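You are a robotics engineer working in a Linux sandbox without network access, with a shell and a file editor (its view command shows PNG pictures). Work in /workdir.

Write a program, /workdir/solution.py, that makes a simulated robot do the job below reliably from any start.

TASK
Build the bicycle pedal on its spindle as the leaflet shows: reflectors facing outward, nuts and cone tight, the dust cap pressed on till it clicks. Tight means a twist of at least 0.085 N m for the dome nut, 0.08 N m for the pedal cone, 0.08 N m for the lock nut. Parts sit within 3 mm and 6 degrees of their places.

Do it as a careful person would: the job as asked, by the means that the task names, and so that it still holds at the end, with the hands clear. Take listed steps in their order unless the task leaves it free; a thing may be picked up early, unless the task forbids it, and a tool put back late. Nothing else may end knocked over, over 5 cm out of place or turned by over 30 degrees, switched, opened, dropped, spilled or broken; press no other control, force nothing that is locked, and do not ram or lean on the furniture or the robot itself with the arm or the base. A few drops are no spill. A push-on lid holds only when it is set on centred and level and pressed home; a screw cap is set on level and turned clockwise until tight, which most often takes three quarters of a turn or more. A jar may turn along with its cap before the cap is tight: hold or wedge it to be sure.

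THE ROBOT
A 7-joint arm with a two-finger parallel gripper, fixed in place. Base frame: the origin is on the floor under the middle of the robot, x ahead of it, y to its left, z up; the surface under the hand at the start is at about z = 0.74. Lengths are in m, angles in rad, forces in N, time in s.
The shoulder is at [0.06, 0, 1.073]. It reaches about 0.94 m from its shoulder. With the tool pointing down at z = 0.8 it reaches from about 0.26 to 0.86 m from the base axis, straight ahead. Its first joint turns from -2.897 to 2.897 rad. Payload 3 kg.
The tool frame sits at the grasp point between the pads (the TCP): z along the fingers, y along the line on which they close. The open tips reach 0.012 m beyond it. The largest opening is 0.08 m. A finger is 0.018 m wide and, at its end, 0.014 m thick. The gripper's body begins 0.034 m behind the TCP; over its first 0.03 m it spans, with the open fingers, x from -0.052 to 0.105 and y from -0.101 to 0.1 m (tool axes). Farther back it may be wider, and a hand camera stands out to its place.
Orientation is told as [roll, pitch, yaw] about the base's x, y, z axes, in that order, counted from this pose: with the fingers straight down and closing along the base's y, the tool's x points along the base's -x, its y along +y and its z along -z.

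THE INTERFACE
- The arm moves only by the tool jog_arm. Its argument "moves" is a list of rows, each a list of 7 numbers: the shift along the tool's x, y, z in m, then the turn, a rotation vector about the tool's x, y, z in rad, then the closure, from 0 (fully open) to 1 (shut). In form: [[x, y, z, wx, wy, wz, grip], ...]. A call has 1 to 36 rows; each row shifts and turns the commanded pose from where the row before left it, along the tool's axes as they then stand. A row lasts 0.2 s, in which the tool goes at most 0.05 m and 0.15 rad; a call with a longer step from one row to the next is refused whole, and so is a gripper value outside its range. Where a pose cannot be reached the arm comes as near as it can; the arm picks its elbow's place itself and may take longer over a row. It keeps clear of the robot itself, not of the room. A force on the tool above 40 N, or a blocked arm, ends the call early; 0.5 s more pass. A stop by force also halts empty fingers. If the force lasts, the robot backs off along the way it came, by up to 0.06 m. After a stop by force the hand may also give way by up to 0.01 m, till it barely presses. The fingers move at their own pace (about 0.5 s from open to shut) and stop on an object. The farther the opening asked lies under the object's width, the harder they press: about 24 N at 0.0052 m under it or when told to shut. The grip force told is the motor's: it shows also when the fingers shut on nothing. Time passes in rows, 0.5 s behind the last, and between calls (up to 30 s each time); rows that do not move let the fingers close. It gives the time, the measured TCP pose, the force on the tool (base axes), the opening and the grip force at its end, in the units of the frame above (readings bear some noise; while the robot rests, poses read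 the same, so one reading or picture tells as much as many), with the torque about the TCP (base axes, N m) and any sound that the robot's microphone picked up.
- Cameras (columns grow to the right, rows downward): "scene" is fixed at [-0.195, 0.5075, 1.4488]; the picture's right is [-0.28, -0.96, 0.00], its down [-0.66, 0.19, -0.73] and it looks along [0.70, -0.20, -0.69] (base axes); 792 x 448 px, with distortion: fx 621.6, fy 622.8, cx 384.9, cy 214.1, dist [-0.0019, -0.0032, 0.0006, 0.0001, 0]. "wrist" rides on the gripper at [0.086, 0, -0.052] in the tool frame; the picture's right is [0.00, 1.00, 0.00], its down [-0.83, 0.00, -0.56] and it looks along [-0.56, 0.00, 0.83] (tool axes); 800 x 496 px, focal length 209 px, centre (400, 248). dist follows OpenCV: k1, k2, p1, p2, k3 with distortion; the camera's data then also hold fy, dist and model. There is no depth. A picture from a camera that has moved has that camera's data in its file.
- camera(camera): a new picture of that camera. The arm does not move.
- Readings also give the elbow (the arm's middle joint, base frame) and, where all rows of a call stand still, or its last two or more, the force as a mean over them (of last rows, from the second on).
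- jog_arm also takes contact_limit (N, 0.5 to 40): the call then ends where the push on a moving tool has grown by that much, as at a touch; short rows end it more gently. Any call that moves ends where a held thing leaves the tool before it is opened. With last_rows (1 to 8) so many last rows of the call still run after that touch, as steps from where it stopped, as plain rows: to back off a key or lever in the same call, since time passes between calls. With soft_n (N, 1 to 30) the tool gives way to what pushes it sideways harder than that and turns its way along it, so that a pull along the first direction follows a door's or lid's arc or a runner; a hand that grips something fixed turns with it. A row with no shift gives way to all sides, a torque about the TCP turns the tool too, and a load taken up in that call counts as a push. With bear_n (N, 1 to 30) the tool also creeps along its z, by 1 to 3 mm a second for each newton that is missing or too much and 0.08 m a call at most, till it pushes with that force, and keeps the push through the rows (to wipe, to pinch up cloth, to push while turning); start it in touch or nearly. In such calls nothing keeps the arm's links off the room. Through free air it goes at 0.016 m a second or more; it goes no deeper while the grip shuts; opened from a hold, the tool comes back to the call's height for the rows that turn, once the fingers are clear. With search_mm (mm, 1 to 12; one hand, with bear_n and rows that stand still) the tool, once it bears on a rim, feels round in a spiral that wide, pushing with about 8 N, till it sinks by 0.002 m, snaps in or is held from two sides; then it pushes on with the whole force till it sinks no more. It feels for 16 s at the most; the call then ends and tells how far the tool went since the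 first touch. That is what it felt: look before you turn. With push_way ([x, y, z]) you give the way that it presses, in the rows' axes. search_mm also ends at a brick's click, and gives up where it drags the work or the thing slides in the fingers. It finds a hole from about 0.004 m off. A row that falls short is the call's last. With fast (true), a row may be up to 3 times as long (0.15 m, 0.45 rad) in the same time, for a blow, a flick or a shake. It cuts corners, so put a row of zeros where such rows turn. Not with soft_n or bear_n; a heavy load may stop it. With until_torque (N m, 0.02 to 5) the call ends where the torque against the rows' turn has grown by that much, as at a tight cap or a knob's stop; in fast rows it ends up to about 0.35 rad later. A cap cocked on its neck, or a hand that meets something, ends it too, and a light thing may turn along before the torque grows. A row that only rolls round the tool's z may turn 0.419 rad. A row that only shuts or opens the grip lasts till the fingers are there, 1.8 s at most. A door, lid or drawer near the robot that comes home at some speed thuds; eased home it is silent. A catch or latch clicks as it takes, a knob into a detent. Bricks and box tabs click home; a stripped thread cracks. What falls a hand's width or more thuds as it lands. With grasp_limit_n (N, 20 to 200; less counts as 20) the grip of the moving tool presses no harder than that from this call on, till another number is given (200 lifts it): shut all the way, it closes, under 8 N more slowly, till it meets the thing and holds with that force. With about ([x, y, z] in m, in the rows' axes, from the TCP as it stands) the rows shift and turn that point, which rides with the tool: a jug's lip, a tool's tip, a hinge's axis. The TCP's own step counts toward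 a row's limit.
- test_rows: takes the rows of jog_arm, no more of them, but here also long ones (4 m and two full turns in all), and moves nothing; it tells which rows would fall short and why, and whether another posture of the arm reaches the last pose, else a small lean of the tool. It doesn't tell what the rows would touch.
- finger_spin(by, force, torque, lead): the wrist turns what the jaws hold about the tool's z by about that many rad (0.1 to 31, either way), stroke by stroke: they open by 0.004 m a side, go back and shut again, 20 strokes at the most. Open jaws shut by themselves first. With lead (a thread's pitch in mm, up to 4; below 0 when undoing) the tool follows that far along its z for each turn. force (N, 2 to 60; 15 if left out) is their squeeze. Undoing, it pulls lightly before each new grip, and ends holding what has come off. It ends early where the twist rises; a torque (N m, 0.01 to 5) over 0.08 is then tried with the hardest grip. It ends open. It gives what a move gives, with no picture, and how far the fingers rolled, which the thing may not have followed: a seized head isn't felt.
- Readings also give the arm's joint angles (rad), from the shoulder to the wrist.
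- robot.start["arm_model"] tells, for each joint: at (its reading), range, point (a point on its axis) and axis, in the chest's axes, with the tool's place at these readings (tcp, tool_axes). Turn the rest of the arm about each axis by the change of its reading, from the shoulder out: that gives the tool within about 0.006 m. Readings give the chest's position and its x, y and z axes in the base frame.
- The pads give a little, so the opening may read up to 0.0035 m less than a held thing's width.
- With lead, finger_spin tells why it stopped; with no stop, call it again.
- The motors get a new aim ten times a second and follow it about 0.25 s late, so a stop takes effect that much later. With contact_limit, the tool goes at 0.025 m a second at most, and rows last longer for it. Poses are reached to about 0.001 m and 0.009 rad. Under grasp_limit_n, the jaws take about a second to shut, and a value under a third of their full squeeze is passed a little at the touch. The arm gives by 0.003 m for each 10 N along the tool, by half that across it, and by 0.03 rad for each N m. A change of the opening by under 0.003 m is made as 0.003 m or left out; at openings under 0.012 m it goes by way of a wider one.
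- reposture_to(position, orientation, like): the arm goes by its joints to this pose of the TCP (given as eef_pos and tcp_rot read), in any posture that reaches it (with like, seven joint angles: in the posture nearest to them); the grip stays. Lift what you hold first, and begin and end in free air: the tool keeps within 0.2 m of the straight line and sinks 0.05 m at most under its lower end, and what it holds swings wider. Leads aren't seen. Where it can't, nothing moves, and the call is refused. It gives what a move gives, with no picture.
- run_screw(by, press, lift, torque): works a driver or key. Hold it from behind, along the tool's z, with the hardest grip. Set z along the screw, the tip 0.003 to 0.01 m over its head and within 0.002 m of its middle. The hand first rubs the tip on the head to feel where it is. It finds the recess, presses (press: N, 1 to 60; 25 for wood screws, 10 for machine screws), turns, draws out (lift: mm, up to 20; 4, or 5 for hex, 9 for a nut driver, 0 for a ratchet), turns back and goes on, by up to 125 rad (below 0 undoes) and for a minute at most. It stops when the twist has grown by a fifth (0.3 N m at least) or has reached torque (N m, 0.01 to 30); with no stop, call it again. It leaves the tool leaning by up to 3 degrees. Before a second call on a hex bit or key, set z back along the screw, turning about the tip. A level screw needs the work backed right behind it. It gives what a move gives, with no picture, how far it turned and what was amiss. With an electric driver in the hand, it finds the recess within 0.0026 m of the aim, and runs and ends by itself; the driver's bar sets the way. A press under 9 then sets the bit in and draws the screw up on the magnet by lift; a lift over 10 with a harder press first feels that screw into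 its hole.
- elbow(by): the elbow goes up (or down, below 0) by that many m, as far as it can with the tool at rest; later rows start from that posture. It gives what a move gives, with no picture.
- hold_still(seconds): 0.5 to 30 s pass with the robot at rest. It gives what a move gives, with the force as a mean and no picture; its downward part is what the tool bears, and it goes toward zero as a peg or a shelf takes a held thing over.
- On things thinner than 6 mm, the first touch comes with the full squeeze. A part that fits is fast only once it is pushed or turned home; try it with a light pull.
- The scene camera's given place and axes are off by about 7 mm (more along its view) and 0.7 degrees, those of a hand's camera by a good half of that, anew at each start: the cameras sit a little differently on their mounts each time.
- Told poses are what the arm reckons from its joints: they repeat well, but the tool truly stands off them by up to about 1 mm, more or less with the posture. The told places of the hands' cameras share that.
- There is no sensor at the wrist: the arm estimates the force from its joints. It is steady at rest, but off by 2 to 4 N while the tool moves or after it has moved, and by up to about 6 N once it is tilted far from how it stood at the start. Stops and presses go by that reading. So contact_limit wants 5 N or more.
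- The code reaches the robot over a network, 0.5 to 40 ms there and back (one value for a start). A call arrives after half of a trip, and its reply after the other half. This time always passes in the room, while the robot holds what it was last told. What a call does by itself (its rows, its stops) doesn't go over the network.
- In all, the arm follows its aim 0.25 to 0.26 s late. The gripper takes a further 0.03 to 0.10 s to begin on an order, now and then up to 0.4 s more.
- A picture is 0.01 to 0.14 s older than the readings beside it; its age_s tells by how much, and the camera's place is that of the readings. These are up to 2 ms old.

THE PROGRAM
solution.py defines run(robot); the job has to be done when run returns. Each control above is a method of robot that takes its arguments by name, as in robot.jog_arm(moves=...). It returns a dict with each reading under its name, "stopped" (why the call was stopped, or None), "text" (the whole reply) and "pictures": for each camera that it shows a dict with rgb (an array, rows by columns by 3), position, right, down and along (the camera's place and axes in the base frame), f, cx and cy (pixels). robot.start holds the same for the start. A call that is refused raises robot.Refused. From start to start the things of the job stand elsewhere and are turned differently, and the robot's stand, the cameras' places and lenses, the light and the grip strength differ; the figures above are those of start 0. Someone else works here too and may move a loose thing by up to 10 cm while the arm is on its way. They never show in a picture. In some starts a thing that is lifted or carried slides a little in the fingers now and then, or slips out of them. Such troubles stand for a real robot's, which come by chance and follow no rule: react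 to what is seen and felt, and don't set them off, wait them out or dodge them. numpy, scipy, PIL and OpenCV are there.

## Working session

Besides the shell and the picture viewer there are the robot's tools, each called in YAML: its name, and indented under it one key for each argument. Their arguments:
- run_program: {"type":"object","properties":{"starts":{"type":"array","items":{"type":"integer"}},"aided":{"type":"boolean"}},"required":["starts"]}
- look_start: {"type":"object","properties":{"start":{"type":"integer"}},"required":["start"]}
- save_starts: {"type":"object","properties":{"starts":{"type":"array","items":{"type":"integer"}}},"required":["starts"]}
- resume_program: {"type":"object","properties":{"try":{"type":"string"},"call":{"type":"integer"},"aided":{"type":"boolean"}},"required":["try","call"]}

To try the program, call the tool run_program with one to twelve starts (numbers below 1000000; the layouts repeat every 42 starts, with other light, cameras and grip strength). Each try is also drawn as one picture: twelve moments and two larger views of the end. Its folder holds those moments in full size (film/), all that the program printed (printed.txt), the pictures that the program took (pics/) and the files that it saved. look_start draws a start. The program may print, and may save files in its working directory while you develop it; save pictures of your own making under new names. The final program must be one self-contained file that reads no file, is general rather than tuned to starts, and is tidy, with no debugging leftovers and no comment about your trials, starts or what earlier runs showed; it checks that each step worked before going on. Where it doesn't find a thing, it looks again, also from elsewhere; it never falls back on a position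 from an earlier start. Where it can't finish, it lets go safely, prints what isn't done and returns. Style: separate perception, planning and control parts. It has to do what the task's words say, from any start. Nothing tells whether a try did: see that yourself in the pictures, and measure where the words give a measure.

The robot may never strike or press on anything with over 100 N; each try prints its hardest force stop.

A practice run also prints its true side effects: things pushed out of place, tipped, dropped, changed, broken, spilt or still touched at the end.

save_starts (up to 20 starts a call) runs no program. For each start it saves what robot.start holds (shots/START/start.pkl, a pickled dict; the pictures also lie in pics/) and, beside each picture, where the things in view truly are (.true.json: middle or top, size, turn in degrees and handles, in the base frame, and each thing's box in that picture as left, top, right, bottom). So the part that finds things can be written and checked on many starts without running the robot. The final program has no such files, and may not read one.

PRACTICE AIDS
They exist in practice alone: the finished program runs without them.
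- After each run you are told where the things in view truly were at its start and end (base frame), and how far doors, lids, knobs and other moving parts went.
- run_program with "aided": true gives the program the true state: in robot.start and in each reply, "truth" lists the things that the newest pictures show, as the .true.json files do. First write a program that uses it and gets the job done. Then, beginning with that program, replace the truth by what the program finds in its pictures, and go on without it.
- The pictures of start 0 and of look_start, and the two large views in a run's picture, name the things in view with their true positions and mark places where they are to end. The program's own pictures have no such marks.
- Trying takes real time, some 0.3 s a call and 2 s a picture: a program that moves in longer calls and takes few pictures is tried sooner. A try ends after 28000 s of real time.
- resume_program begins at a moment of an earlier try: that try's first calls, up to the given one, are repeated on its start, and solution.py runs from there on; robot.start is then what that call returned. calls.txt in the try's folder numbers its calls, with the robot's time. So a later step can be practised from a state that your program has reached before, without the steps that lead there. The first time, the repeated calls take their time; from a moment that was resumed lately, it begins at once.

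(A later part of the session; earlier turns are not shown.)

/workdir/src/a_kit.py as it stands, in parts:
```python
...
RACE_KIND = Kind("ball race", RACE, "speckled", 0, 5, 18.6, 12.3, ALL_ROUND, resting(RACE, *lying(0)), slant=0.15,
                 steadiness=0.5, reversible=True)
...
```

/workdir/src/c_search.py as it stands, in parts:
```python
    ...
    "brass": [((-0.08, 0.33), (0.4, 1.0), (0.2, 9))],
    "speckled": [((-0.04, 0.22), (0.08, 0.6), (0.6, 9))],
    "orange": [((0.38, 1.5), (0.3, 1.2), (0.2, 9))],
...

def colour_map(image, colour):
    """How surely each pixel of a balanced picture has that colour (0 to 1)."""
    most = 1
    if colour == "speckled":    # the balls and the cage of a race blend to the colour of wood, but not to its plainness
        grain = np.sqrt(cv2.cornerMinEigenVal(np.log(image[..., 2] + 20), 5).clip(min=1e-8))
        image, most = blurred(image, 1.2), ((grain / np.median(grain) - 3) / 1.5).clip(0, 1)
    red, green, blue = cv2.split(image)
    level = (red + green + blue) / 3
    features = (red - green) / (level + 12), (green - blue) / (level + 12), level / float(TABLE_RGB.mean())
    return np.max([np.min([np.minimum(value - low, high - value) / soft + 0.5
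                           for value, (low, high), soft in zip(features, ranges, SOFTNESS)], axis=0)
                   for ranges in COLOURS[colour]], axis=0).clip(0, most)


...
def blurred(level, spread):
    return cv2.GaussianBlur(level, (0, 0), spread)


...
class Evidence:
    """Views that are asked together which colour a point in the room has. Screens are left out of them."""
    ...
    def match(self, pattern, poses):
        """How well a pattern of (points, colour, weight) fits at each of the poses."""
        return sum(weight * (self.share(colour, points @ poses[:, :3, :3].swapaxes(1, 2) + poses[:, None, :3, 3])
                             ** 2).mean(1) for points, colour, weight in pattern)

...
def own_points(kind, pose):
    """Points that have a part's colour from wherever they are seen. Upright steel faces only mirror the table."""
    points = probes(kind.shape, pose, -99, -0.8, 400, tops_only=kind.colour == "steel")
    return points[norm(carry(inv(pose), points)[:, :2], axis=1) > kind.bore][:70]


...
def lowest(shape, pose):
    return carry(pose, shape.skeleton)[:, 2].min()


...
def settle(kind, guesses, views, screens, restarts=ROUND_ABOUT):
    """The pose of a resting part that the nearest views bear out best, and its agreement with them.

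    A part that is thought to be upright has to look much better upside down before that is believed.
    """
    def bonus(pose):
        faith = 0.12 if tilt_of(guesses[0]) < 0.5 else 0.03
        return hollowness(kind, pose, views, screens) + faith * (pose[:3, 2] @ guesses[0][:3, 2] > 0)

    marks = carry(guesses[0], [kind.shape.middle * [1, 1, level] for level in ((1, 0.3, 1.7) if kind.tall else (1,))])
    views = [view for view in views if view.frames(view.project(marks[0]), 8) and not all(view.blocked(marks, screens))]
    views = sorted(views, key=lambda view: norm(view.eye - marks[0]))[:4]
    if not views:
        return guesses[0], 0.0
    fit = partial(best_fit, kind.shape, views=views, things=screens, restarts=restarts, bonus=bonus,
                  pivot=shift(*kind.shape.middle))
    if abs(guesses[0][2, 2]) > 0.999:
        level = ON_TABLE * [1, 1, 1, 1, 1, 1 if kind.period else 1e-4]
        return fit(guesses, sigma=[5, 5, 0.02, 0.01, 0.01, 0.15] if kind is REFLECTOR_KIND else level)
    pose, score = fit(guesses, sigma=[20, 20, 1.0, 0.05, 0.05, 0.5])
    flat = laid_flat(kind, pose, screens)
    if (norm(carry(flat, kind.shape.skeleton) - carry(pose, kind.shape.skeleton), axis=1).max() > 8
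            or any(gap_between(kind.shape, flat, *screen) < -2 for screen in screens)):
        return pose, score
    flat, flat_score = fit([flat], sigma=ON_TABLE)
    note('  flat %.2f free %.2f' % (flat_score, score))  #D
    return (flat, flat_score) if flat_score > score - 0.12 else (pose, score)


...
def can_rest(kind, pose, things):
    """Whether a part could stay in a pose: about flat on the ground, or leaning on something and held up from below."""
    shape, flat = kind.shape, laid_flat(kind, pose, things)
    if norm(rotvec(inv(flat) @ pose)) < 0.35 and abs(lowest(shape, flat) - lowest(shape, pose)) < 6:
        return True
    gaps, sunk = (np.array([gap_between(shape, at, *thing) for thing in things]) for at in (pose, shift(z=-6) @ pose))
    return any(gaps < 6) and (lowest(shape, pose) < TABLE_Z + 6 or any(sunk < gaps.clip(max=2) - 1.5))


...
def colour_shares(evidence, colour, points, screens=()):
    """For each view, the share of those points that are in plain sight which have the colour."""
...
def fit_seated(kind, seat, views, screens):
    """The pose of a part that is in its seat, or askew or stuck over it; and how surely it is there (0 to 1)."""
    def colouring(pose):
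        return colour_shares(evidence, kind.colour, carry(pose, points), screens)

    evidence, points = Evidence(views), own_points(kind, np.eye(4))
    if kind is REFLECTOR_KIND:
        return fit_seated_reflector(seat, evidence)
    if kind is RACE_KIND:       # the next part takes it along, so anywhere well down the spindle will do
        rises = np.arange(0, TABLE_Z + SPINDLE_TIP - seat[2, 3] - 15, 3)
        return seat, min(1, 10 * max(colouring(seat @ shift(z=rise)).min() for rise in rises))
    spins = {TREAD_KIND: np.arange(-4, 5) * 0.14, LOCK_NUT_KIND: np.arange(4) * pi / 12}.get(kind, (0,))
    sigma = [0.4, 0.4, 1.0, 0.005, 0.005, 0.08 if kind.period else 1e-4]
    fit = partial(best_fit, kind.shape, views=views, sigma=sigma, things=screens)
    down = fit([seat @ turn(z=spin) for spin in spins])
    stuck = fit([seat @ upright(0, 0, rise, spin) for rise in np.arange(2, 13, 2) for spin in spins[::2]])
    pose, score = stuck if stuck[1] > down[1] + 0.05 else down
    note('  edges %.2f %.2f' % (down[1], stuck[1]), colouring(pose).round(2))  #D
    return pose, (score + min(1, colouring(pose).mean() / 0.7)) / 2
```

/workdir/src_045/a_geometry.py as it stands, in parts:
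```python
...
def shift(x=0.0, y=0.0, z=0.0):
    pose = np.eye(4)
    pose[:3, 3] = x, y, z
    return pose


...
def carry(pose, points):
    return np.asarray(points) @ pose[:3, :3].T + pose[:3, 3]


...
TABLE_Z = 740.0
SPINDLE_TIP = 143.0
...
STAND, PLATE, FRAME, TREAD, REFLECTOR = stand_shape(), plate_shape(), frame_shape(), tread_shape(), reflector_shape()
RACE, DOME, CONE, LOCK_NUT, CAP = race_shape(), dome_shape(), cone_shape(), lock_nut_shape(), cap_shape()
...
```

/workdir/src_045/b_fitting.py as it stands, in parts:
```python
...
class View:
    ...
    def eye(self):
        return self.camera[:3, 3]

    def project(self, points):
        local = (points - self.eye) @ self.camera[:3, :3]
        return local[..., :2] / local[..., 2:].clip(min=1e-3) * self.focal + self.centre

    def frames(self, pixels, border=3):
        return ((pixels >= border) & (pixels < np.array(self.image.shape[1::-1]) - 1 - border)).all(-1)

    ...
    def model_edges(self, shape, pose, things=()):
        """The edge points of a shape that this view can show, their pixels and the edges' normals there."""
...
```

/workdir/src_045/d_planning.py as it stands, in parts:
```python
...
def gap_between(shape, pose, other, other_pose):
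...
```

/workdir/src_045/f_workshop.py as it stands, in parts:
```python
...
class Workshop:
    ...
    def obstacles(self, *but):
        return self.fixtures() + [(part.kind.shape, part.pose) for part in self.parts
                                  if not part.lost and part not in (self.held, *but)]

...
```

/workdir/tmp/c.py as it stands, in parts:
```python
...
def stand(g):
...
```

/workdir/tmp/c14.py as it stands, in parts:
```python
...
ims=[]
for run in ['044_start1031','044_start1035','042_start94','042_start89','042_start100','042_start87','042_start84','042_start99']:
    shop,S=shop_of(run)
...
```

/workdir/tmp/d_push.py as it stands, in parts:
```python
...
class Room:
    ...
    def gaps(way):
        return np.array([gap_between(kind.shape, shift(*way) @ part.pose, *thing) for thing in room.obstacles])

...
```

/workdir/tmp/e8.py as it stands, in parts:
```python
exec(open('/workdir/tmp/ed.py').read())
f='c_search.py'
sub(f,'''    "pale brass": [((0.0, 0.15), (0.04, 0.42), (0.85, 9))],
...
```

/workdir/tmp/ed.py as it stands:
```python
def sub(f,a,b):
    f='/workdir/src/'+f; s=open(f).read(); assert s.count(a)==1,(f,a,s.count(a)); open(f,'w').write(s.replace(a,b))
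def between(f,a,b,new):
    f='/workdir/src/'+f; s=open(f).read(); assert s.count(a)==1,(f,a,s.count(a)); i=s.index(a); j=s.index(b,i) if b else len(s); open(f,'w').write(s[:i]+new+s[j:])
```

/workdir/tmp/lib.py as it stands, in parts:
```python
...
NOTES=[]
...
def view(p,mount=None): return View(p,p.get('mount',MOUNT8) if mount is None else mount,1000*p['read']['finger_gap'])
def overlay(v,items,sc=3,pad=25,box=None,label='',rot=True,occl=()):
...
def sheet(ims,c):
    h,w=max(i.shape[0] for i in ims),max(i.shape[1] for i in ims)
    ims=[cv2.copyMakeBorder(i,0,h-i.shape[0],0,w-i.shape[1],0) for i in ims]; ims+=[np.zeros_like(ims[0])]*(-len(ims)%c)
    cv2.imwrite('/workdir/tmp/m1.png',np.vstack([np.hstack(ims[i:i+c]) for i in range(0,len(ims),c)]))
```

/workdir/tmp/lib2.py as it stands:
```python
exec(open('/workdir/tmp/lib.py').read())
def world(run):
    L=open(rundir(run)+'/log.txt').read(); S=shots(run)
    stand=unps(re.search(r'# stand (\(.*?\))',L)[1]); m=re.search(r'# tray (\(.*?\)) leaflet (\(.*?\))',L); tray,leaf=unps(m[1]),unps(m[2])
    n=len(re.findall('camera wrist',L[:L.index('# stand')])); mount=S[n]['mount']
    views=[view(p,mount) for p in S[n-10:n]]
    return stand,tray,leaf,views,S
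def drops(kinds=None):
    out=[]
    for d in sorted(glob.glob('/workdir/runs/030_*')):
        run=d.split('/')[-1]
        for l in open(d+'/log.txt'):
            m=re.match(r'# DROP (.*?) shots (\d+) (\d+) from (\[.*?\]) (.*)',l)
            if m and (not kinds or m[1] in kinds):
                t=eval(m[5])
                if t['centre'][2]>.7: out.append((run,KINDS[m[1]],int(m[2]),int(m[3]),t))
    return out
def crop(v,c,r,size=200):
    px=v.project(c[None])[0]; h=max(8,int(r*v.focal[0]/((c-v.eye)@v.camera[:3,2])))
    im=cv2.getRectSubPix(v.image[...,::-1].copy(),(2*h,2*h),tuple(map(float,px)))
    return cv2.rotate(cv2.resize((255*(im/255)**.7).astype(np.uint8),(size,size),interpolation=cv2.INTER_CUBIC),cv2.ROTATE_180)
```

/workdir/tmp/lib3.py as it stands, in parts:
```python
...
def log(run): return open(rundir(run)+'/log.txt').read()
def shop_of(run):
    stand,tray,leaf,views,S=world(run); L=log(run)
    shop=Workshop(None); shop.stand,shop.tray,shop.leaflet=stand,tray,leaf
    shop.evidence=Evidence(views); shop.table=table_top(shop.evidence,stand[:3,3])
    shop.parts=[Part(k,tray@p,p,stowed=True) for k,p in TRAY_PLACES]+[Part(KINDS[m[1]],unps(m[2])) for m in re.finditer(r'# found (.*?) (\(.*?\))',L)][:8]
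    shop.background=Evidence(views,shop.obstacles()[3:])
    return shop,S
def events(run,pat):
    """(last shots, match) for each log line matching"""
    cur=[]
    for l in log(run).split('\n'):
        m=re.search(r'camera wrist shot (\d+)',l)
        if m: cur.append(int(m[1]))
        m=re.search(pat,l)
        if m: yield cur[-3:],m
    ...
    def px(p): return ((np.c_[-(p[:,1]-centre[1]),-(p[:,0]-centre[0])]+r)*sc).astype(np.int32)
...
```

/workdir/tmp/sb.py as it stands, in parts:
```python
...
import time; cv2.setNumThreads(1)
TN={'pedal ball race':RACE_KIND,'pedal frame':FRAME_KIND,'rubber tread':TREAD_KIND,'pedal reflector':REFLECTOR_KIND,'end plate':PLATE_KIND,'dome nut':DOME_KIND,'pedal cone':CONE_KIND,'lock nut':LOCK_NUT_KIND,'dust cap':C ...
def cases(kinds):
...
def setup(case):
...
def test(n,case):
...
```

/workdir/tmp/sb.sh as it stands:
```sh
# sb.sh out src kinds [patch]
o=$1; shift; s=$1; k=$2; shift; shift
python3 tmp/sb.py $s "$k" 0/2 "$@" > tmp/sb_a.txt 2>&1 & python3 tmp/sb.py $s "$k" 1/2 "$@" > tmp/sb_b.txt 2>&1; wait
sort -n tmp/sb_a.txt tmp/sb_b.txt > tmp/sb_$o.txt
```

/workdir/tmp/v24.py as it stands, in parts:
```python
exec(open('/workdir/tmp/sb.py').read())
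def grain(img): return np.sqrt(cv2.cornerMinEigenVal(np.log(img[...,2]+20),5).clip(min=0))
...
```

```bash
cd /workdir; cat > tmp/v25.py <<'EOF'
exec(open('/workdir/tmp/sb.py').read())
CS=cases(['ball race'])
def g1(img): g=np.sqrt(cv2.cornerMinEigenVal(np.log(img[...,2]+20),5).clip(min=1e-8)); return g/np.median(g)
def g2(img): g=np.sqrt(cv2.cornerMinEigenVal(np.log((img[...,2]+20)/(img[...,0]+20)),5).clip(min=1e-8)); return g/np.median(g)
def g3(img):
    b=img[...,2]; top=cv2.morphologyEx(b,cv2.MORPH_TOPHAT,cv2.getStructuringElement(cv2.MORPH_ELLIPSE,(7,7)))
    d=blurred(b,.7); o=np.max([cv2.morphologyEx(d,cv2.MORPH_OPEN,k) for k in (np.ones((1,7),np.uint8),np.ones((7,1),np.uint8),np.eye(5,dtype=np.uint8),np.eye(5,dtype=np.uint8)[::-1].copy())],0)
    return cv2.dilate((d-o)/(o+20),np.ones((3,3)))*30
def cut(a,px,h=45): return cv2.resize(cv2.getRectSubPix(a,(2*h,2*h),tuple(map(float,px))),(150,150),interpolation=cv2.INTER_NEAREST)
rows=[]
for n,j in ((2,0),(12,1),(19,0),(39,2),(50,0),(56,1),(9,0),(8,1),(-1,0),(-2,0)):
    if n>=0:
        shop,part,vs,place,lost=setup(CS[n]); c=1000*np.array(lost[0]['centre']); v=vs[j]; g=Evidence(vs).gains[True]
    else:
        shop,S=shop_of('042_start100' if n==-1 else '042_start87'); v=shop.evidence.views[-1 if n==-1 else 6]; v=min(shop.evidence.views[6:],key=lambda v:norm(v.project(shop.parts[0].pose[None,:3,3])[0]-[400,248])); c=carry(shop.parts[0].pose,[0,0,3]); g=shop.evidence.gains[True]
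    img=v.image*g; px=v.project(c[None])[0]
    G=lambda a:cv2.cvtColor((255*a.clip(0,1)).astype(np.uint8),cv2.COLOR_GRAY2BGR)
    rows.append(np.vstack([cut(v.image[...,::-1].copy(),px),*(cut(G(f(img)/10),px) for f in (g1,g2,g3))]))
sheet(rows,10)
EOF
python3 tmp/v25.py
```

```text
(no output)
```

View /workdir/tmp/m1.png

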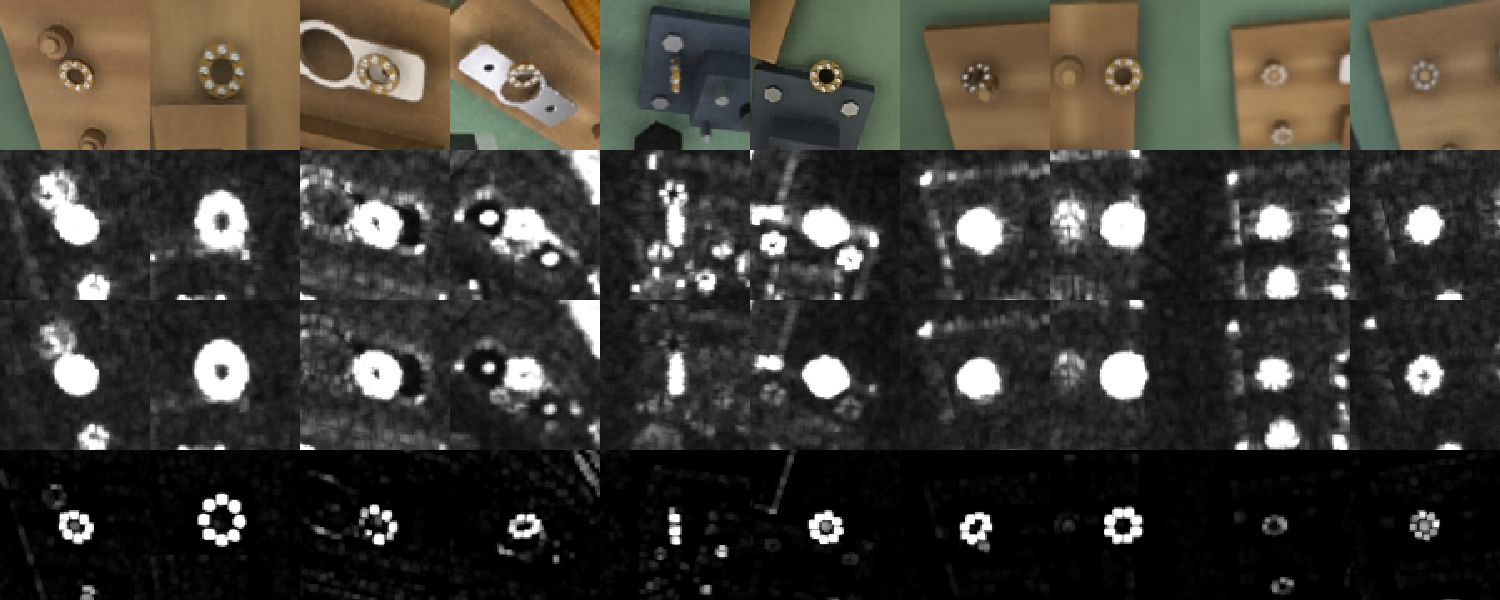

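```bash
cd /workdir; cat > tmp/e9.py <<'EOF'
exec(open('/workdir/tmp/ed.py').read())
f='c_search.py'
between(f,'def colour_map(image, colour):','    red, green, blue = cv2.split(image)\n    level','''def specks(image):
    """How surely each pixel lies at a pale spot that is too small for a short line to fit into (0 to 1)."""
    blue, diagonal = blurred(image[..., 2], 0.7), np.eye(5, dtype=np.uint8)
    lines = np.ones((1, 7), np.uint8), np.ones((7, 1), np.uint8), diagonal, diagonal[::-1].copy()
    plain = np.max([cv2.morphologyEx(blue, cv2.MORPH_OPEN, line) for line in lines], axis=0)
    return ((cv2.dilate((blue - plain) / (plain + 20), np.ones((3, 3))) - 0.05) / 0.07).clip(0, 1)


def colour_map(image, colour):
    """How surely each pixel of a balanced picture has that colour (0 to 1)."""
    most = 1
    if colour == "speckled":    # the balls and the cage of a race blend to the colour of wood, which has no specks
        image, most = blurred(image, 1.2), specks(image)
''')
sub(f,'"speckled": [((-0.04, 0.22), (0.08, 0.6), (0.6, 9))]','"speckled": [((-0.06, 0.22), (0.03, 0.6), (0.5, 9))]')
EOF
python3 tmp/e9.py; sh tmp/sb.sh race2 src "ball race"; cat > tmp/cmp.sh <<'EOF'
paste <(cut -c1-60 tmp/sb_$1.txt) <(sed -E 's/^[0-9]+ [^ ]+ +[^ ]+ +(z[-0-9]+ t[0-9]+)?//' tmp/sb_$2.txt) | awk '/z-?[0-9]/{print} !/z-?[0-9]/{a=a" "$1":"$(NF-3)">"$NF} END{print a}'
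EOF
bash tmp/cmp.sh race0 race2
```

```text
2 033/25 race z12 t0 T 1.54 e0.8 t0 | F 1.17	 T 2.03 e0.8 t0 | F 0.00
3 033/25 race z12 t0 T 1.64 e0.6 t0 | F 1.08	 T 2.05 e0.6 t0 | F 0.00
8 034/21 race z12 t180 T 1.17 e1.1 t0 | F 0.68	 T 1.53 e1.1 t0 | F 0.00
9 035/21 race z18 t62 MISSED | F 0.43	 T 1.30 e1.2 t62 | F 0.00
11 035/21 race z18 t62 MISSED | F 1.04	 T 0.94 e1.6 t64 | F 0.00
12 036/79 race z12 t180 T 0.86 e1.8 t0 | F 1.11	 T 1.26 e1.8 t0 | F -0.01
13 036/79 race z12 t180 T 1.03 e1.9 t0 | F 0.00	 T 1.41 e1.9 t0 | F 0.51
14 036/79 race z12 t180 T 1.06 e1.9 t0 | F 0.21	 T 1.49 e1.9 t0 | F 0.00
16 036/83 race z28 t0 T 1.10 e0.8 t0 | F 0.00	 T 1.53 e0.8 t0 | F 0.00
19 037/54 race z28 t0 T 0.97 e1.7 t0 | F 0.90	 T 1.24 e1.7 t0 | F 0.00
20 037/54 race z28 t0 T 1.05 e1.0 t0 | F 0.78	 T 1.00 e1.0 t0 | F 0.00
21 037/54 race z28 t0 T 1.12 e1.1 t0 | F 0.26	 T 0.93 e1.1 t0 | F 0.00
22 037/54 race z28 t0 T 1.02 e1.5 t0 | F 0.28	 T 1.41 e1.5 t0 | F 0.00
26 037/54 race z28 t0 T 1.00 e1.2 t0 | F 0.63	 T 1.01 e1.4 t0 | F 0.00
27 037/54 race z28 t0 T 1.09 e1.2 t0 | F 0.43	 T 1.06 e1.2 t0 | F 0.00
28 037/54 race z28 t0 T 1.02 e1.5 t0 | F 0.72	 T 1.05 e1.0 t0 | F 0.00
29 037/54 race z28 t0 T 1.12 e1.4 t0 | F 1.13	 T 1.35 e1.4 t0 | F 0.00
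31 037/54 race z28 t0 T 1.10 e1.3 t0 | F 0.47	 T 1.02 e1.3 t0 | F 0.00
32 037/54 race z28 t0 T 1.05 e1.5 t0 | F 0.20	 T 1.35 e1.5 t0 | F 0.00
39 037/75 race z28 t0 T 0.93 e1.2 t0 | F 0.00	 T 1.36 e1.2 t0 | F 0.00
42 037/75 race z2 t0 T 1.15 e1.4 t0 | F 0.00	 T 1.47 e1.4 t0 | F 0.00
47 045/27 race z11 t0 T 1.16 e1.3 t2 | F 0.00	 T 1.51 e1.3 t0 | F 0.00
48 045/27 race z2 t0 T 1.25 e1.4 t0 | F 0.44	 T 1.45 e1.4 t0 | F 0.00
49 045/27 race z2 t0 T 1.42 e1.6 t0 | F 0.88	 T 1.60 e1.6 t0 | F 0.00
50 045/3 race z18 t90 T 0.24 e9.8 t53 | F 0.84	 T 1.31 e1.7 t90 | F 0.00
52 045/3 race z18 t90 T 0.34 e7.8 t57 | F 0.67	 T 1.13 e1.7 t90 | F 0.00
53 045/8 race z11 t0 T 0.98 e1.7 t3 | F 0.00	 T 1.44 e2.2 t0 | F 0.00
56 045/8 race z8 t50 T 0.66 e9.4 t63 | F 0.29	 T 1.31 e1.4 t90 | F 0.00
57 045/8 race z8 t50 MISSED | F 0.71	 T 1.25 e21.3 t75 | F 0.00
 0:0.60>0.00 1:1.12>0.04 4:0.00>0.00 5:0.73>0.00 6:0.91>0.00 7:0.52>0.00 10:0.00>0.83 15:0.55>0.37 17:0.00>0.00 18:0.00>0.78 23:0.40>0.77 24:0.26>0.26 25:0.00>0.83 30:0.39>0.82 33:0.19>0.28 34:0.83>0.00 35:0.59>0.00 36:0.76>0.00 37:0.57>0.00 38:0.67>0.00 40:0.29>0.86 41:1.07>1.34 43:0.58>0.00 44:0.58>0.00 45:0.77>0.00 46:0.00>0.00 51:0.88>1.08 54:0.37>0.70 55:0.39>0.92 58:0.16>0.00
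```

```bash
cd /workdir; cat > tmp/v26.py <<'EOF'
exec(open('/workdir/tmp/sb.py').read())
def colour(seat,vs,screens):
    ev=Evidence(vs); pts=own_points(RACE_KIND,np.eye(4)); rises=np.arange(0, TABLE_Z + SPINDLE_TIP - seat[2, 3] - 15, 3)
    return max(colour_shares(ev,RACE_KIND.colour,carry(seat@shift(z=r),pts),screens).min() for r in rises)
for d in sorted(glob.glob('/workdir/runs/042_*')+glob.glob('/workdir/runs/037_*')+glob.glob('/workdir/runs/036_*')):
    run=d.split('/')[-1]; stand,tray,leaf,views,S=world(run); out=[]
    lo,up=stand@shift(z=36.5),stand@shift(z=117.8); sc=[(STAND,stand)]
    for ids,m in events(run,r'seen lower ball race .* (\S+)$'): out.append('L%.2f(%s)'%(colour(lo,[view(S[i]) for i in ids[-2:]],sc),m[1]))
    out.append('n%.2f'%max(colour(lo,[views[i],views[i+2]],sc) for i in (0,1,2,3)))
    for ids,m in events(run,r'seen upper ball race .* (\S+)$'): out.append('U%.2f(%s)'%(colour(up,[view(S[i]) for i in ids[-2:]],sc),m[1]))
    for ids,m in list(events(run,r'seen dome nut'))[-1:]: out.append('n%.2f'%colour(up,[view(S[i]) for i in ids[-2:]],sc))
    print(run[:3],run[9:],*out,end=' | ')
EOF
python3 tmp/v26.py; cat > tmp/v27.py <<'EOF'
exec(open('/workdir/tmp/sb.py').read())
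CS=cases(['ball race']); ims=[]
for n in (56,57):
    near,far=test(n,CS[n]); print('\n'.join(NOTES)); shop,part,vs,place,lost=setup(CS[n])
    ims+=[cv2.resize(overlay(v,[(RACE,near[0][0])],sc=4,pad=15),(250,250)) for v in vs]
sheet(ims,6)
EOF
python3 tmp/v27.py
```

```text
036 44 L0.94(1.00) n0.00 U0.73(1.00) n0.00 | 036 53 L0.98(1.00) n0.00 U0.67(1.00) n0.01 | 036 72 L0.98(1.00) n0.00 U0.71(1.00) n0.00 | 036 76 L0.98(1.00) n0.00 U0.82(1.00) n0.01 | 036 77 L0.97(1.00) n0.00 U0.74(1.00) n0.00 | 036 79 L0.97(1.00) n0.00 U0.56(1.00) n0.00 | 036 80 L0.98(1.00) n0.01 U0.71(1.00) n0.01 | 036 81 L0.99(1.00) n0.00 U0.81(1.00) n0.01 | 036 82 L0.99(1.00) n0.00 U0.78(1.00) n0.00 | 036 83 L0.95(1.00) n0.01 U0.68(1.00) n0.00 | 037 43 L0.99(1.00) n0.00 U0.71(1.00) n0.00 | 037 46 L0.99(1.00) n0.00 U0.73(1.00) n0.00 | 037 51 L0.93(1.00) n0.00 U0.64(1.00) n0.00 | 037 54 n0.00 | 037 55 L0.91(1.00) n0.00 | 037 63 L0.86(1.00) n0.00 | 037 66 L0.96(1.00) n0.00 U0.67(1.00) n0.00 | 037 72 L0.99(1.00) n0.00 U0.73(1.00) n0.00 | 037 75 L0.96(1.00) n0.01 U0.69(1.00) n0.00 | 037 83 L1.00(1.00) n0.00 | 042 100 L0.85(1.00) n0.00 U0.50(1.00) n0.00 | 042 84 L0.92(1.00) n0.00 U0.67(1.00) n0.00 | 042 87 L0.91(1.00) n0.00 U0.60(1.00) n0.00 | 042 89 L0.98(1.00) n0.01 | 042 90 L0.97(1.00) n0.00 U0.61(1.00) n0.00 | 042 91 L0.98(1.00) n0.00 U0.70(1.00) n0.00 | 042 92 L0.84(1.00) n0.00 U0.55(1.00) n0.00 | 042 94 L0.83(1.00) n0.00 | 042 98 L0.94(1.00) n0.00 U0.72(1.00) n0.00 | 042 99 L1.00(1.00) n0.00 U0.75(1.00) n0.01 | 56 045/8 race z8 t50 T 1.31 e1.4 t90 | F 0.00
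  flat 0.59 free 0.59
  lead ball race 1 0 [334. 449. 749.] tilt 90 0.60 0.59 True
  lead ball race 0 0 [328. 453. 743.] tilt 0 0.29 0.58 True
  flat 0.62 free 0.73
  lead ball race 0 0.12 [332. 450. 749.] tilt 90 0.82 0.62 True
  flat 0.55 free 0.66
  lead ball race 1 0.12 [331. 451. 749.] tilt 90 0.78 0.55 True
57 045/8 race z8 t50 T 1.25 e21.3 t75 | F 0.00
  lead ball race 1 0 [331. 456. 750.] tilt 97 0.37 0.60 True
  lead ball race 0 0 [324. 452. 743.] tilt 0 0.22 0.60 True
  lead ball race 1 0.12 [315. 443. 738.] tilt 75 0.59 0.78 True
  flat 0.55 free 0.77
  lead ball race 0 0.12 [331. 451. 748.] tilt 49 0.42 0.77 True
```

View /workdir/tmp/m1.png

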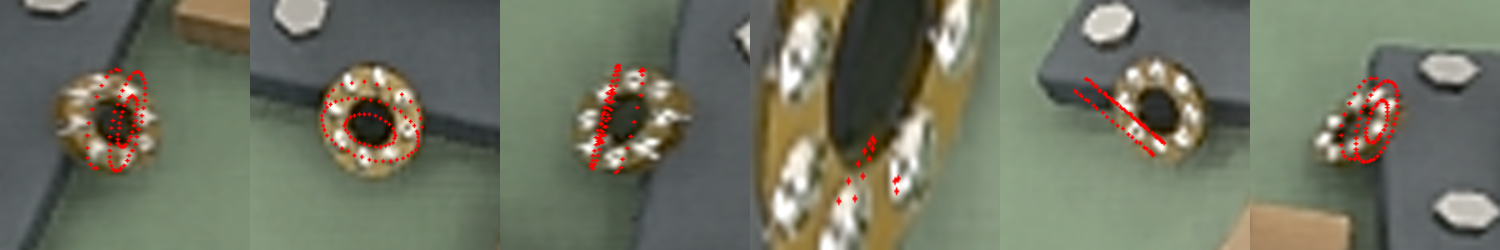

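```bash
cd /workdir; sed -i 's/return seat, min(1, 10 \* max(colouring/return seat, min(1, 4 * max(colouring/' src/c_search.py; cp -r src src_tmp; time timeout 570 sh tmp/sb.sh all0 src_tmp all; wc -l tmp/sb_a.txt tmp/sb_b.txt
```

```text
  78 tmp/sb_a.txt
  72 tmp/sb_b.txt
 150 total
real	9m30.009s
user	0m0.004s
sys	0m0.003s
```

```bash
cd /workdir; pgrep -fa sb.py; python3 - <<'EOF'
import sys; sys.argv=['x']
exec(open('/workdir/tmp/sb.py').read())
from collections import Counter
print(Counter(c[1].name for c in cases(None)))
EOF
sort -n tmp/sb_a.txt tmp/sb_b.txt | grep -v race | awk '{ if ($0 ~ /MISSED/ || $0 ~ /ERR/) print; else if ($4 ~ /^z/) { e=substr($8,2)+0; dt=substr($5,2)-substr($9,2); if (dt<0) dt=-dt; if ($7<1.0 || e>4 || $NF>$7-0.15 || (dt>15 && dt<165)) print } else if ($NF>0.85) print }'
```

```text
Counter({'reflector': 91, 'tread': 66, 'ball race': 59, 'frame': 53, 'dust cap': 40, 'dome nut': 39, 'lock nut': 28, 'end plate': 17, 'cone': 15})
2 033/19  nut z4 t0 T 0.70 e0.7 t0 | F 0.00
14 033/21  nut  | F 1.10
21 033/24 rame z42 t0 T 0.96 e1.9 t0 | F 0.46
23 033/24 rame  | F 0.95
47 034/21 rame z14 t92 T 1.11 e1.4 t92 | F 1.06
72 034/30 rame  | F 1.33
86 034/32 rame z29 t72 T 0.87 e15.0 t92 | F 0.96
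107 035/24 rame z42 t0 MISSED | F 0.46
118 035/30  cap  | F 1.14
121 035/32 read z22 t79 T 0.96 e3.5 t114 | F 0.82
122 035/32 read z22 t79 T 1.05 e2.9 t89 | F 0.99
124 035/32 read z18 t80 T 1.12 e1.3 t104 | F 0.52
127 035/32 late  | F 1.16
```

```bash
cd /workdir; sort -n tmp/sb_a.txt tmp/sb_b.txt > tmp/sb_all0.txt; cat > tmp/e10.py <<'EOF'
exec(open('/workdir/tmp/ed.py').read())
f='c_search.py'
sub(f,'''    if (norm(carry(flat, kind.shape.skeleton) - carry(pose, kind.shape.skeleton), axis=1).max() > 8
            or any(gap_between(kind.shape, flat, *screen) < -2 for screen in screens)):
        return pose, score
''','''    change = norm(carry(flat, kind.shape.skeleton) - carry(pose, kind.shape.skeleton), axis=1).max()
    if change > min(8, 0.6 * kind.shape.radius) or any(gap_between(kind.shape, flat, *thing) < -2 for thing in screens):
        return pose, score
''')
sub(f,'''    return any(gaps < 6) and (lowest(shape, pose) < TABLE_Z + 6 or any(sunk < gaps.clip(max=2) - 1.5))
''','''    height = lowest(shape, pose) - TABLE_Z
    return min(height, *gaps) > -4 and any(gaps < 6) and (height < 6 or any(sunk < gaps.clip(max=2) - 1.5))
''')
EOF
python3 tmp/e10.py; rm -r src_tmp; cp -r src src_tmp; sh tmp/sb.sh all1 src_tmp all; echo done
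```

```text
Still running in the background as job /tmp/bash_jobs.1000/f7bc2afd9c39 (pid 29601).
```

```bash
cd /workdir; cat > tmp/sbr.py <<'EOF'
import re,sys
def load(n):
    R={}
    for l in open('/workdir/tmp/sb_%s.txt'%n):
        m=re.match(r'(\d+) (\S+) (.{4}) (?:z(-?\d+) t(\d+) (?:T (\S+) e(\S+) t(\d+)|MISSED))? ?\| F (\S+)',l)
        if m: R[int(m[1])]=m
        else: print(l.strip())
    return R
def bad(m):
    if not m[4]: return float(m[9])>.9
    if not m[6]: return True
    dt=abs(int(m[5])-int(m[8])); dt=min(dt,abs(int(m[5])-180+int(m[8])))
    return float(m[6])<.85 or float(m[7])>4 or float(m[9])>float(m[6])-.1 or dt>20
A=load(sys.argv[1]); B=load(sys.argv[2]) if len(sys.argv)>2 else {}
for n,m in A.items():
    if bad(m) or n in B and bad(B[n]): print(m[0],'  WAS '+B[n][0].split(m[3])[1] if n in B and B[n][0]!=m[0] else '')
print(len(A),sum(bool(m[4]) for m in A.values()),sum(map(bad,A.values())))
EOF
python3 tmp/sbr.py all1 all0
```

```text
2 033/19  nut z4 t0 T 0.55 e3.1 t90 | F 0.00   WAS  z4 t0 T 0.70 e0.7 t0 | F 0.00
14 033/21  nut  | F 1.10 
23 033/24 rame  | F 0.65   WAS   | F 0.95
47 034/21 rame z14 t92 T 1.11 e1.4 t92 | F 0.76   WAS  z14 t92 T 1.11 e1.4 t92 | F 1.06
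72 034/30 rame  | F 1.33 
86 034/32 rame z29 t72 T 0.87 e15.0 t92 | F 0.96 
107 035/24 rame z42 t0 MISSED | F 0.46 
118 035/30  cap  | F 1.14 
122 035/32 read z22 t79 T 0.99 e2.6 t94 | F 0.74   WAS  z22 t79 T 1.05 e2.9 t89 | F 0.99
127 035/32 late  | F 0.86   WAS   | F 1.16
140 035/36  nut  | F 1.08 
151 036/72 ctor z30 t180 T 1.22 e4.6 t0 | F 0.55 
261 037/75 race  | F 1.34 
275 037/83 ctor z55 t0 T 1.39 e4.6 t1 | F 0.54 
283 042/100 read  | F 1.18 
287 042/100 ctor z16 t115 T 0.96 e7.2 t65 | F 0.55 
298 042/84 read z34 t0 T 0.86 e6.6 t0 | F 0.55 
304 042/87  nut  | F 1.07 
317 042/89 late z25 t90 T 0.25 e20.9 t65 | F 0.32 
318 042/89 late  | F 1.02 
320 042/89 late z25 t90 T 0.50 e19.8 t37 | F 0.14 
334 042/90 late z24 t0 MISSED | F 0.38 
335 042/90 late z24 t0 T 0.71 e12.0 t57 | F 0.11 
386 044/1035 read z34 t0 T 0.74 e5.7 t13 | F 0.76 
395 045/3 race  | F 1.08 
401 045/8 race  | F 0.92 
408 267 22
```

```bash
cd /workdir; grep late tmp/sb_all1.txt; cat > tmp/v28.py <<'EOF'
exec(open('/workdir/tmp/sb.py').read())
CS=cases(None); ims=[]
for n in eval(sys.argv[1]):
    near,far=test(n,CS[n]); shop,part,vs,place,lost=setup(CS[n]); best=max(near+far,key=lambda r:r[1]); c=1000*np.array(lost[0]['centre']) if lost else carry(best[0],part.kind.shape.middle)
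    for v in vs:
        v.image=v.image.copy(); px=v.model_edges(part.kind.shape,best[0],shop.obstacles())[1].round().astype(int); px=px[v.frames(px)]; v.image[px[:,1],px[:,0]]=(255,0,0)
        ims.append(crop(v,c,max(35,1.5*part.kind.shape.radius),250))
sheet(ims,6)
EOF
python3 tmp/v28.py "[317,320,334,335,318,127,86,107]"
```

```text
65 034/29 late  | F 0.15
83 034/31 late  | F 0.31
113 035/24 late  | F 0.12
114 035/24 late  | F -0.25
127 035/32 late  | F 0.86
203 037/43 late z18 t22 T 1.22 e1.3 t22 | F 0.34
316 042/89 late z19 t26 T 1.35 e1.4 t27 | F 0.69
317 042/89 late z25 t90 T 0.25 e20.9 t65 | F 0.32
318 042/89 late  | F 1.02
319 042/89 late  | F 0.00
320 042/89 late z25 t90 T 0.50 e19.8 t37 | F 0.14
321 042/89 late  | F 0.00
322 042/89 late  | F 0.00
334 042/90 late z24 t0 MISSED | F 0.38
335 042/90 late z24 t0 T 0.71 e12.0 t57 | F 0.11
336 042/90 late  | F 0.00
350 042/91 late  | F 0.23
317 042/89 late z25 t90 T 0.25 e20.9 t65 | F 0.32
320 042/89 late z25 t90 T 0.50 e19.8 t37 | F 0.14
334 042/90 late z24 t0 MISSED | F 0.38
335 042/90 late z24 t0 T 0.71 e12.0 t57 | F 0.11
318 042/89 late  | F 1.02
127 035/32 late  | F 0.86
86 034/32 rame z29 t72 T 0.87 e15.0 t92 | F 0.96
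107 035/24 rame z42 t0 MISSED | F 0.46
```

View /workdir/tmp/m1.png

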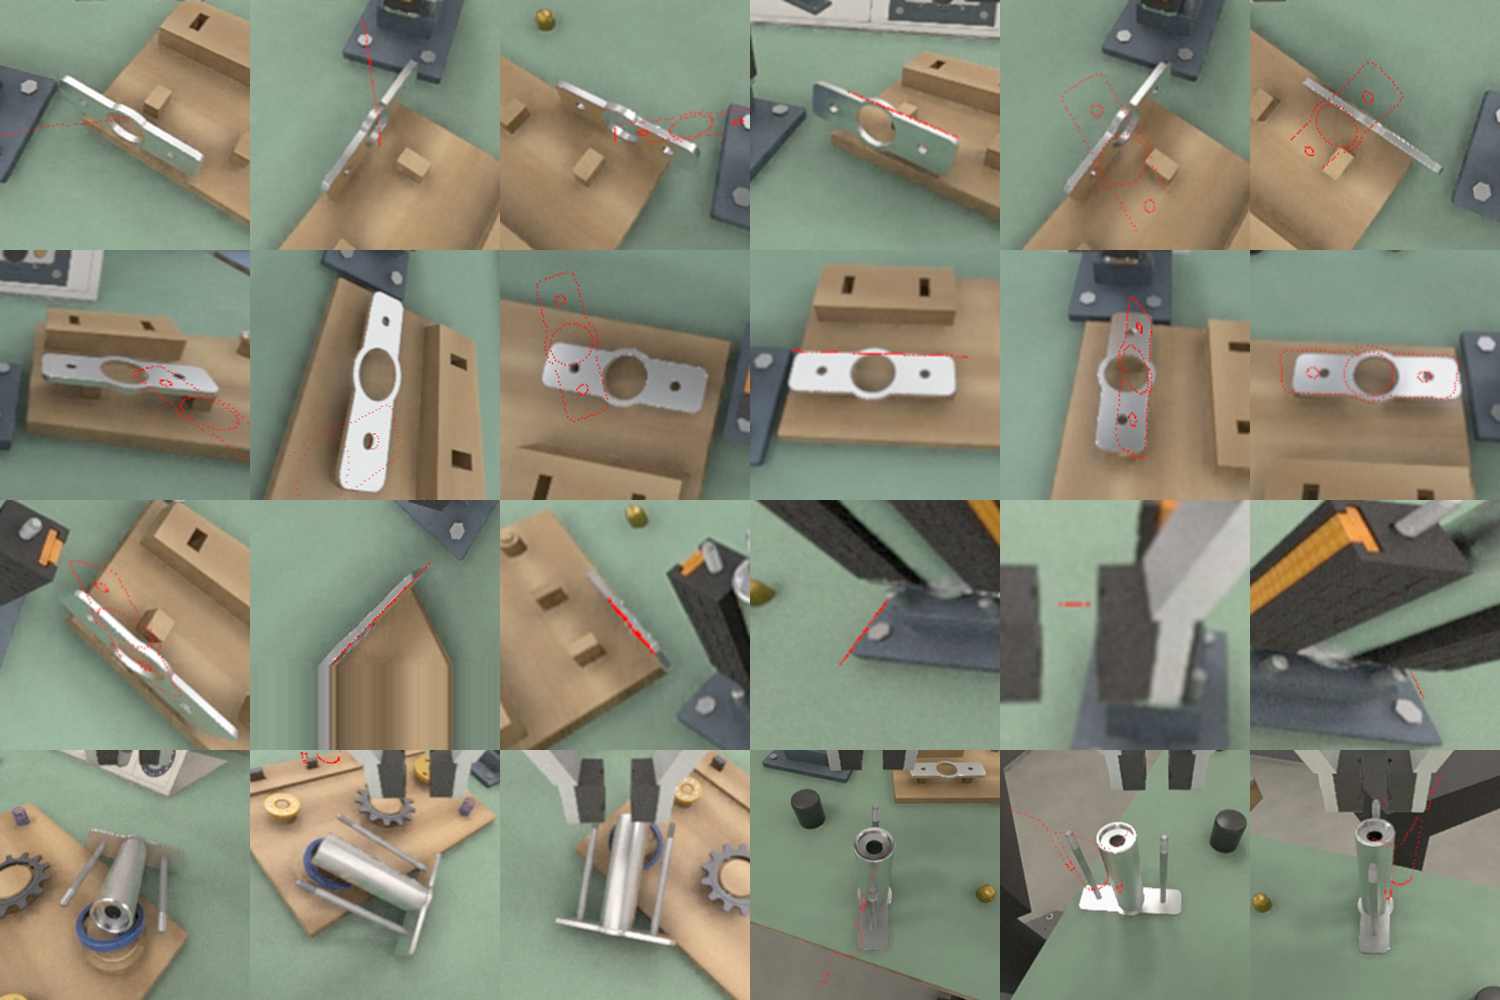

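```bash
cd /workdir; grep -n "STEP end plate" runs/042_start89/log.txt; awk '/STEP end plate/{f=1} f' runs/042_start89/log.txt | grep -v "lead\|camera\|test_rows\|elbow\|neighbour\|flat" | cut -c1-210 | sed 's/jog_arm //; s/M\[[^]]*\]//' | sed -n '8,42p'; awk '/STEP end plate/{f=1} f' runs/042_start90/log.txt | grep "SIGHT\|accept\|took\|INJ" | cut -c1-150 | head -8
```

```text
980:# STEP end plate
610 r1380 {'moves': 9, 'contact_limit': 9} t1111 [330.6 468.2 769.4] [0.001, 0.0, 2.182] F[1.4, 0.2, -0.3]  g45.1/0 q0.01
611 r1381 {'moves': 1} t1112 [330.6 468.2 769.4] [0.001, 0.0, 2.182] F[1.3, 0.2, -0.2]  g30.1/44 q0.01
#   at rest: off [ 0.4 -0.2] change [0.16 0.39 0.02] [-0.4 -0.   0.1] 0.74
#  took end plate gap 30.1 lean 0 twist 65 hold (-0.52 0.38 -7.47 yaw -179.7 tilt 0.6 -0.1)
613 r1384 {'moves': 3} t1113 [330.6 468.6 794.4] [0.001, 0.0, 2.182] F[3.1, -1.6, -0.7]  g30.1/44 q0.02
614 r1387 {'moves': 8} t1115 [274.5 518.8 911.2] [-0.002, -0.005, 2.272] F[2.9, 0.3, 1.0]  g42.2/0 q0.10
615 r1387 {'moves': 1} t1117 [274.5 518.7 911. ] [-0.002, -0.007, 2.272] F[2.9, 0.1, 1.0]  g0.0/34 q0.10
# INJECTED end plate 4 [275. 519. 911.]
# SETBACK the part has left the fingers [275. 519. 911.]
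616 r1388 {'moves': 1} t1118 [274.5 518.7 911. ] [-0.002, -0.007, 2.272] F[2.9, 0.1, 1.1]  g10.0/0 q0.10
617 r1388 {'moves': 3} t1119 [274.5 519.  931.1] [-0.002, -0.007, 2.272] F[-0.3, -1.0, 1.5]  g10.0/0 q0.10
618 r1390 {'moves': 8} t1121 [203.4 575.4 912.4] [-0.002, -0.006, 2.876] F[1.1, -0.2, 1.6]  g10.0/0 q0.18
620 r1393 {'moves': 22} t1126 [232.3 574.9 911.4] [0.0, 0.001, 0.262] F[2.2, 0.8, 0.6]  g10.0/0 q-0.18
#  frame (-0.27 -0.10 38.43 yaw 0.2 tilt -0.1 0.0)
#   edges 0.79 0.79 [1.   0.98]
#  seen tread (-0.63 -0.05 -0.45 yaw 0.0 tilt 0.2 -0.1) 0.90
#   edges 0.68 0.68 [0.99 0.97]
#  seen tread (-0.04 -0.21 -0.34 yaw -0.4 tilt 0.3 0.2) 0.84
623 r1399 {'moves': 13} t1133 [260.  481.9 863.6] [0.003, -0.3, 1.171] F[1.8, -0.3, -0.8]  g10.0/0 q-0.07
626 r1402 {'moves': 18} t1137 [259.6 482.9 863.7] [-0.302, 0.009, 2.772] F[3.0, 0.2, -0.8]  g10.0/0 q0.19
629 r1405 {'moves': 17} t1141 [259.6 483.  863.7] [-0.002, 0.297, -1.967] F[1.0, 0.3, -0.4]  g10.0/0 q0.47
#  SIGHTING end plate [275. 518. 740.] (308.74 489.51 756.19 yaw 119.9 tilt -23.5 -10.8) 1.36
#  accept end plate (308.74 489.51 756.19 yaw 119.9 tilt -23.5 -10.8) 1.36
633 r1413 {'moves': 2} t1147 [259.6 483.  863.7] [-0.002, 0.297, -1.967] F[0.9, 0.4, -0.5]  g10.0/0 q0.47
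634 r1414 {'moves': 1} t1148 [259.6 483.  863.7] [-0.002, 0.297, -1.967] F[0.9, 0.3, -0.5]  g37.1/0 q0.47
635 r1416 {'moves': 24} t1154 [322.6 461.1 849.6] [0.0, -0.298, 2.091] F[1.9, 0.0, 0.2]  g37.1/0 q0.45
#  confirm end plate (308.42 490.22 755.97 yaw 119.8 tilt -22.8 -10.5) moved 0.8 0.86
637 r1418 {'moves': 3} t1155 [322.4 462.2 789.5] [0.014, -0.305, 2.087] F[1.0, -1.3, -0.3]  g37.1/0 q0.43
#  confirm end plate (308.56 489.75 756.39 yaw 120.0 tilt -22.9 -10.4) moved 0.6 0.81
639 r1420 {'moves': 9, 'contact_limit': 9} t1158 [322.9 461.6 764.7] [0.012, -0.303, 2.087] F[0.5, -1.9, 2.3]  g37.1/0 q0.41
640 r1422 {'moves': 1} t1159 [323.5 462.2 764.5] [0.012, -0.299, 2.088] F[2.8, -2.4, 3.4]  g4.1/44 q0.39
# SETBACK the jaws closed to 4.1 mm on the end plate [324. 462. 765.]
641 r1423 {'moves': 1} t1160 [322.3 461.9 764.4] [0.012, -0.297, 2.087] F[2.2, -0.3, 2.5]  g13.9/0 q0.39
642 r1425 {'moves': 11} t1163 [322.5 462.  909.6] [0.012, -0.297, 2.087] F[2.1, 0.0, -0.7]  g13.9/0 q0.46
643 r1426 {'moves': 11} t1166 [203.1 574.9 911. ] [0.0, 0.002, 2.875] F[3.7, -1.0, 1.8]  g13.9/0 q0.47
#  took end plate gap 30.0 lean 0 twist 88 hold (-0.33 0.10 -7.92 yaw -179.6 tilt 0.1 0.2)
# INJECTED end plate 4 [ 620. -388.  911.]
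#  SIGHTING end plate [ 619. -388.  740.] (557.97 -459.33 761.97 yaw -134.4 tilt -0.0 -0.0) 0.63
#  SIGHTING end plate [ 558. -459.  740.] (567.10 -450.07 761.50 yaw 45.6 tilt -0.2 0.1) 1.04
#  SIGHTING end plate [ 325. -393.  740.] (556.30 -459.59 761.98 yaw -134.4 tilt -0.0 -0.0) 0.62
#  SIGHTING end plate [ 544. -165.  740.] (557.77 -457.70 761.98 yaw -134.5 tilt -0.0 -0.0) 0.70
#  accept end plate (567.10 -450.07 761.50 yaw 45.6 tilt -0.2 0.1) 1.04
#  took end plate gap 30.0 lean 0 twist 87 hold (0.35 0.11 -8.08 yaw 0.1 tilt 0.0 -0.2)
```

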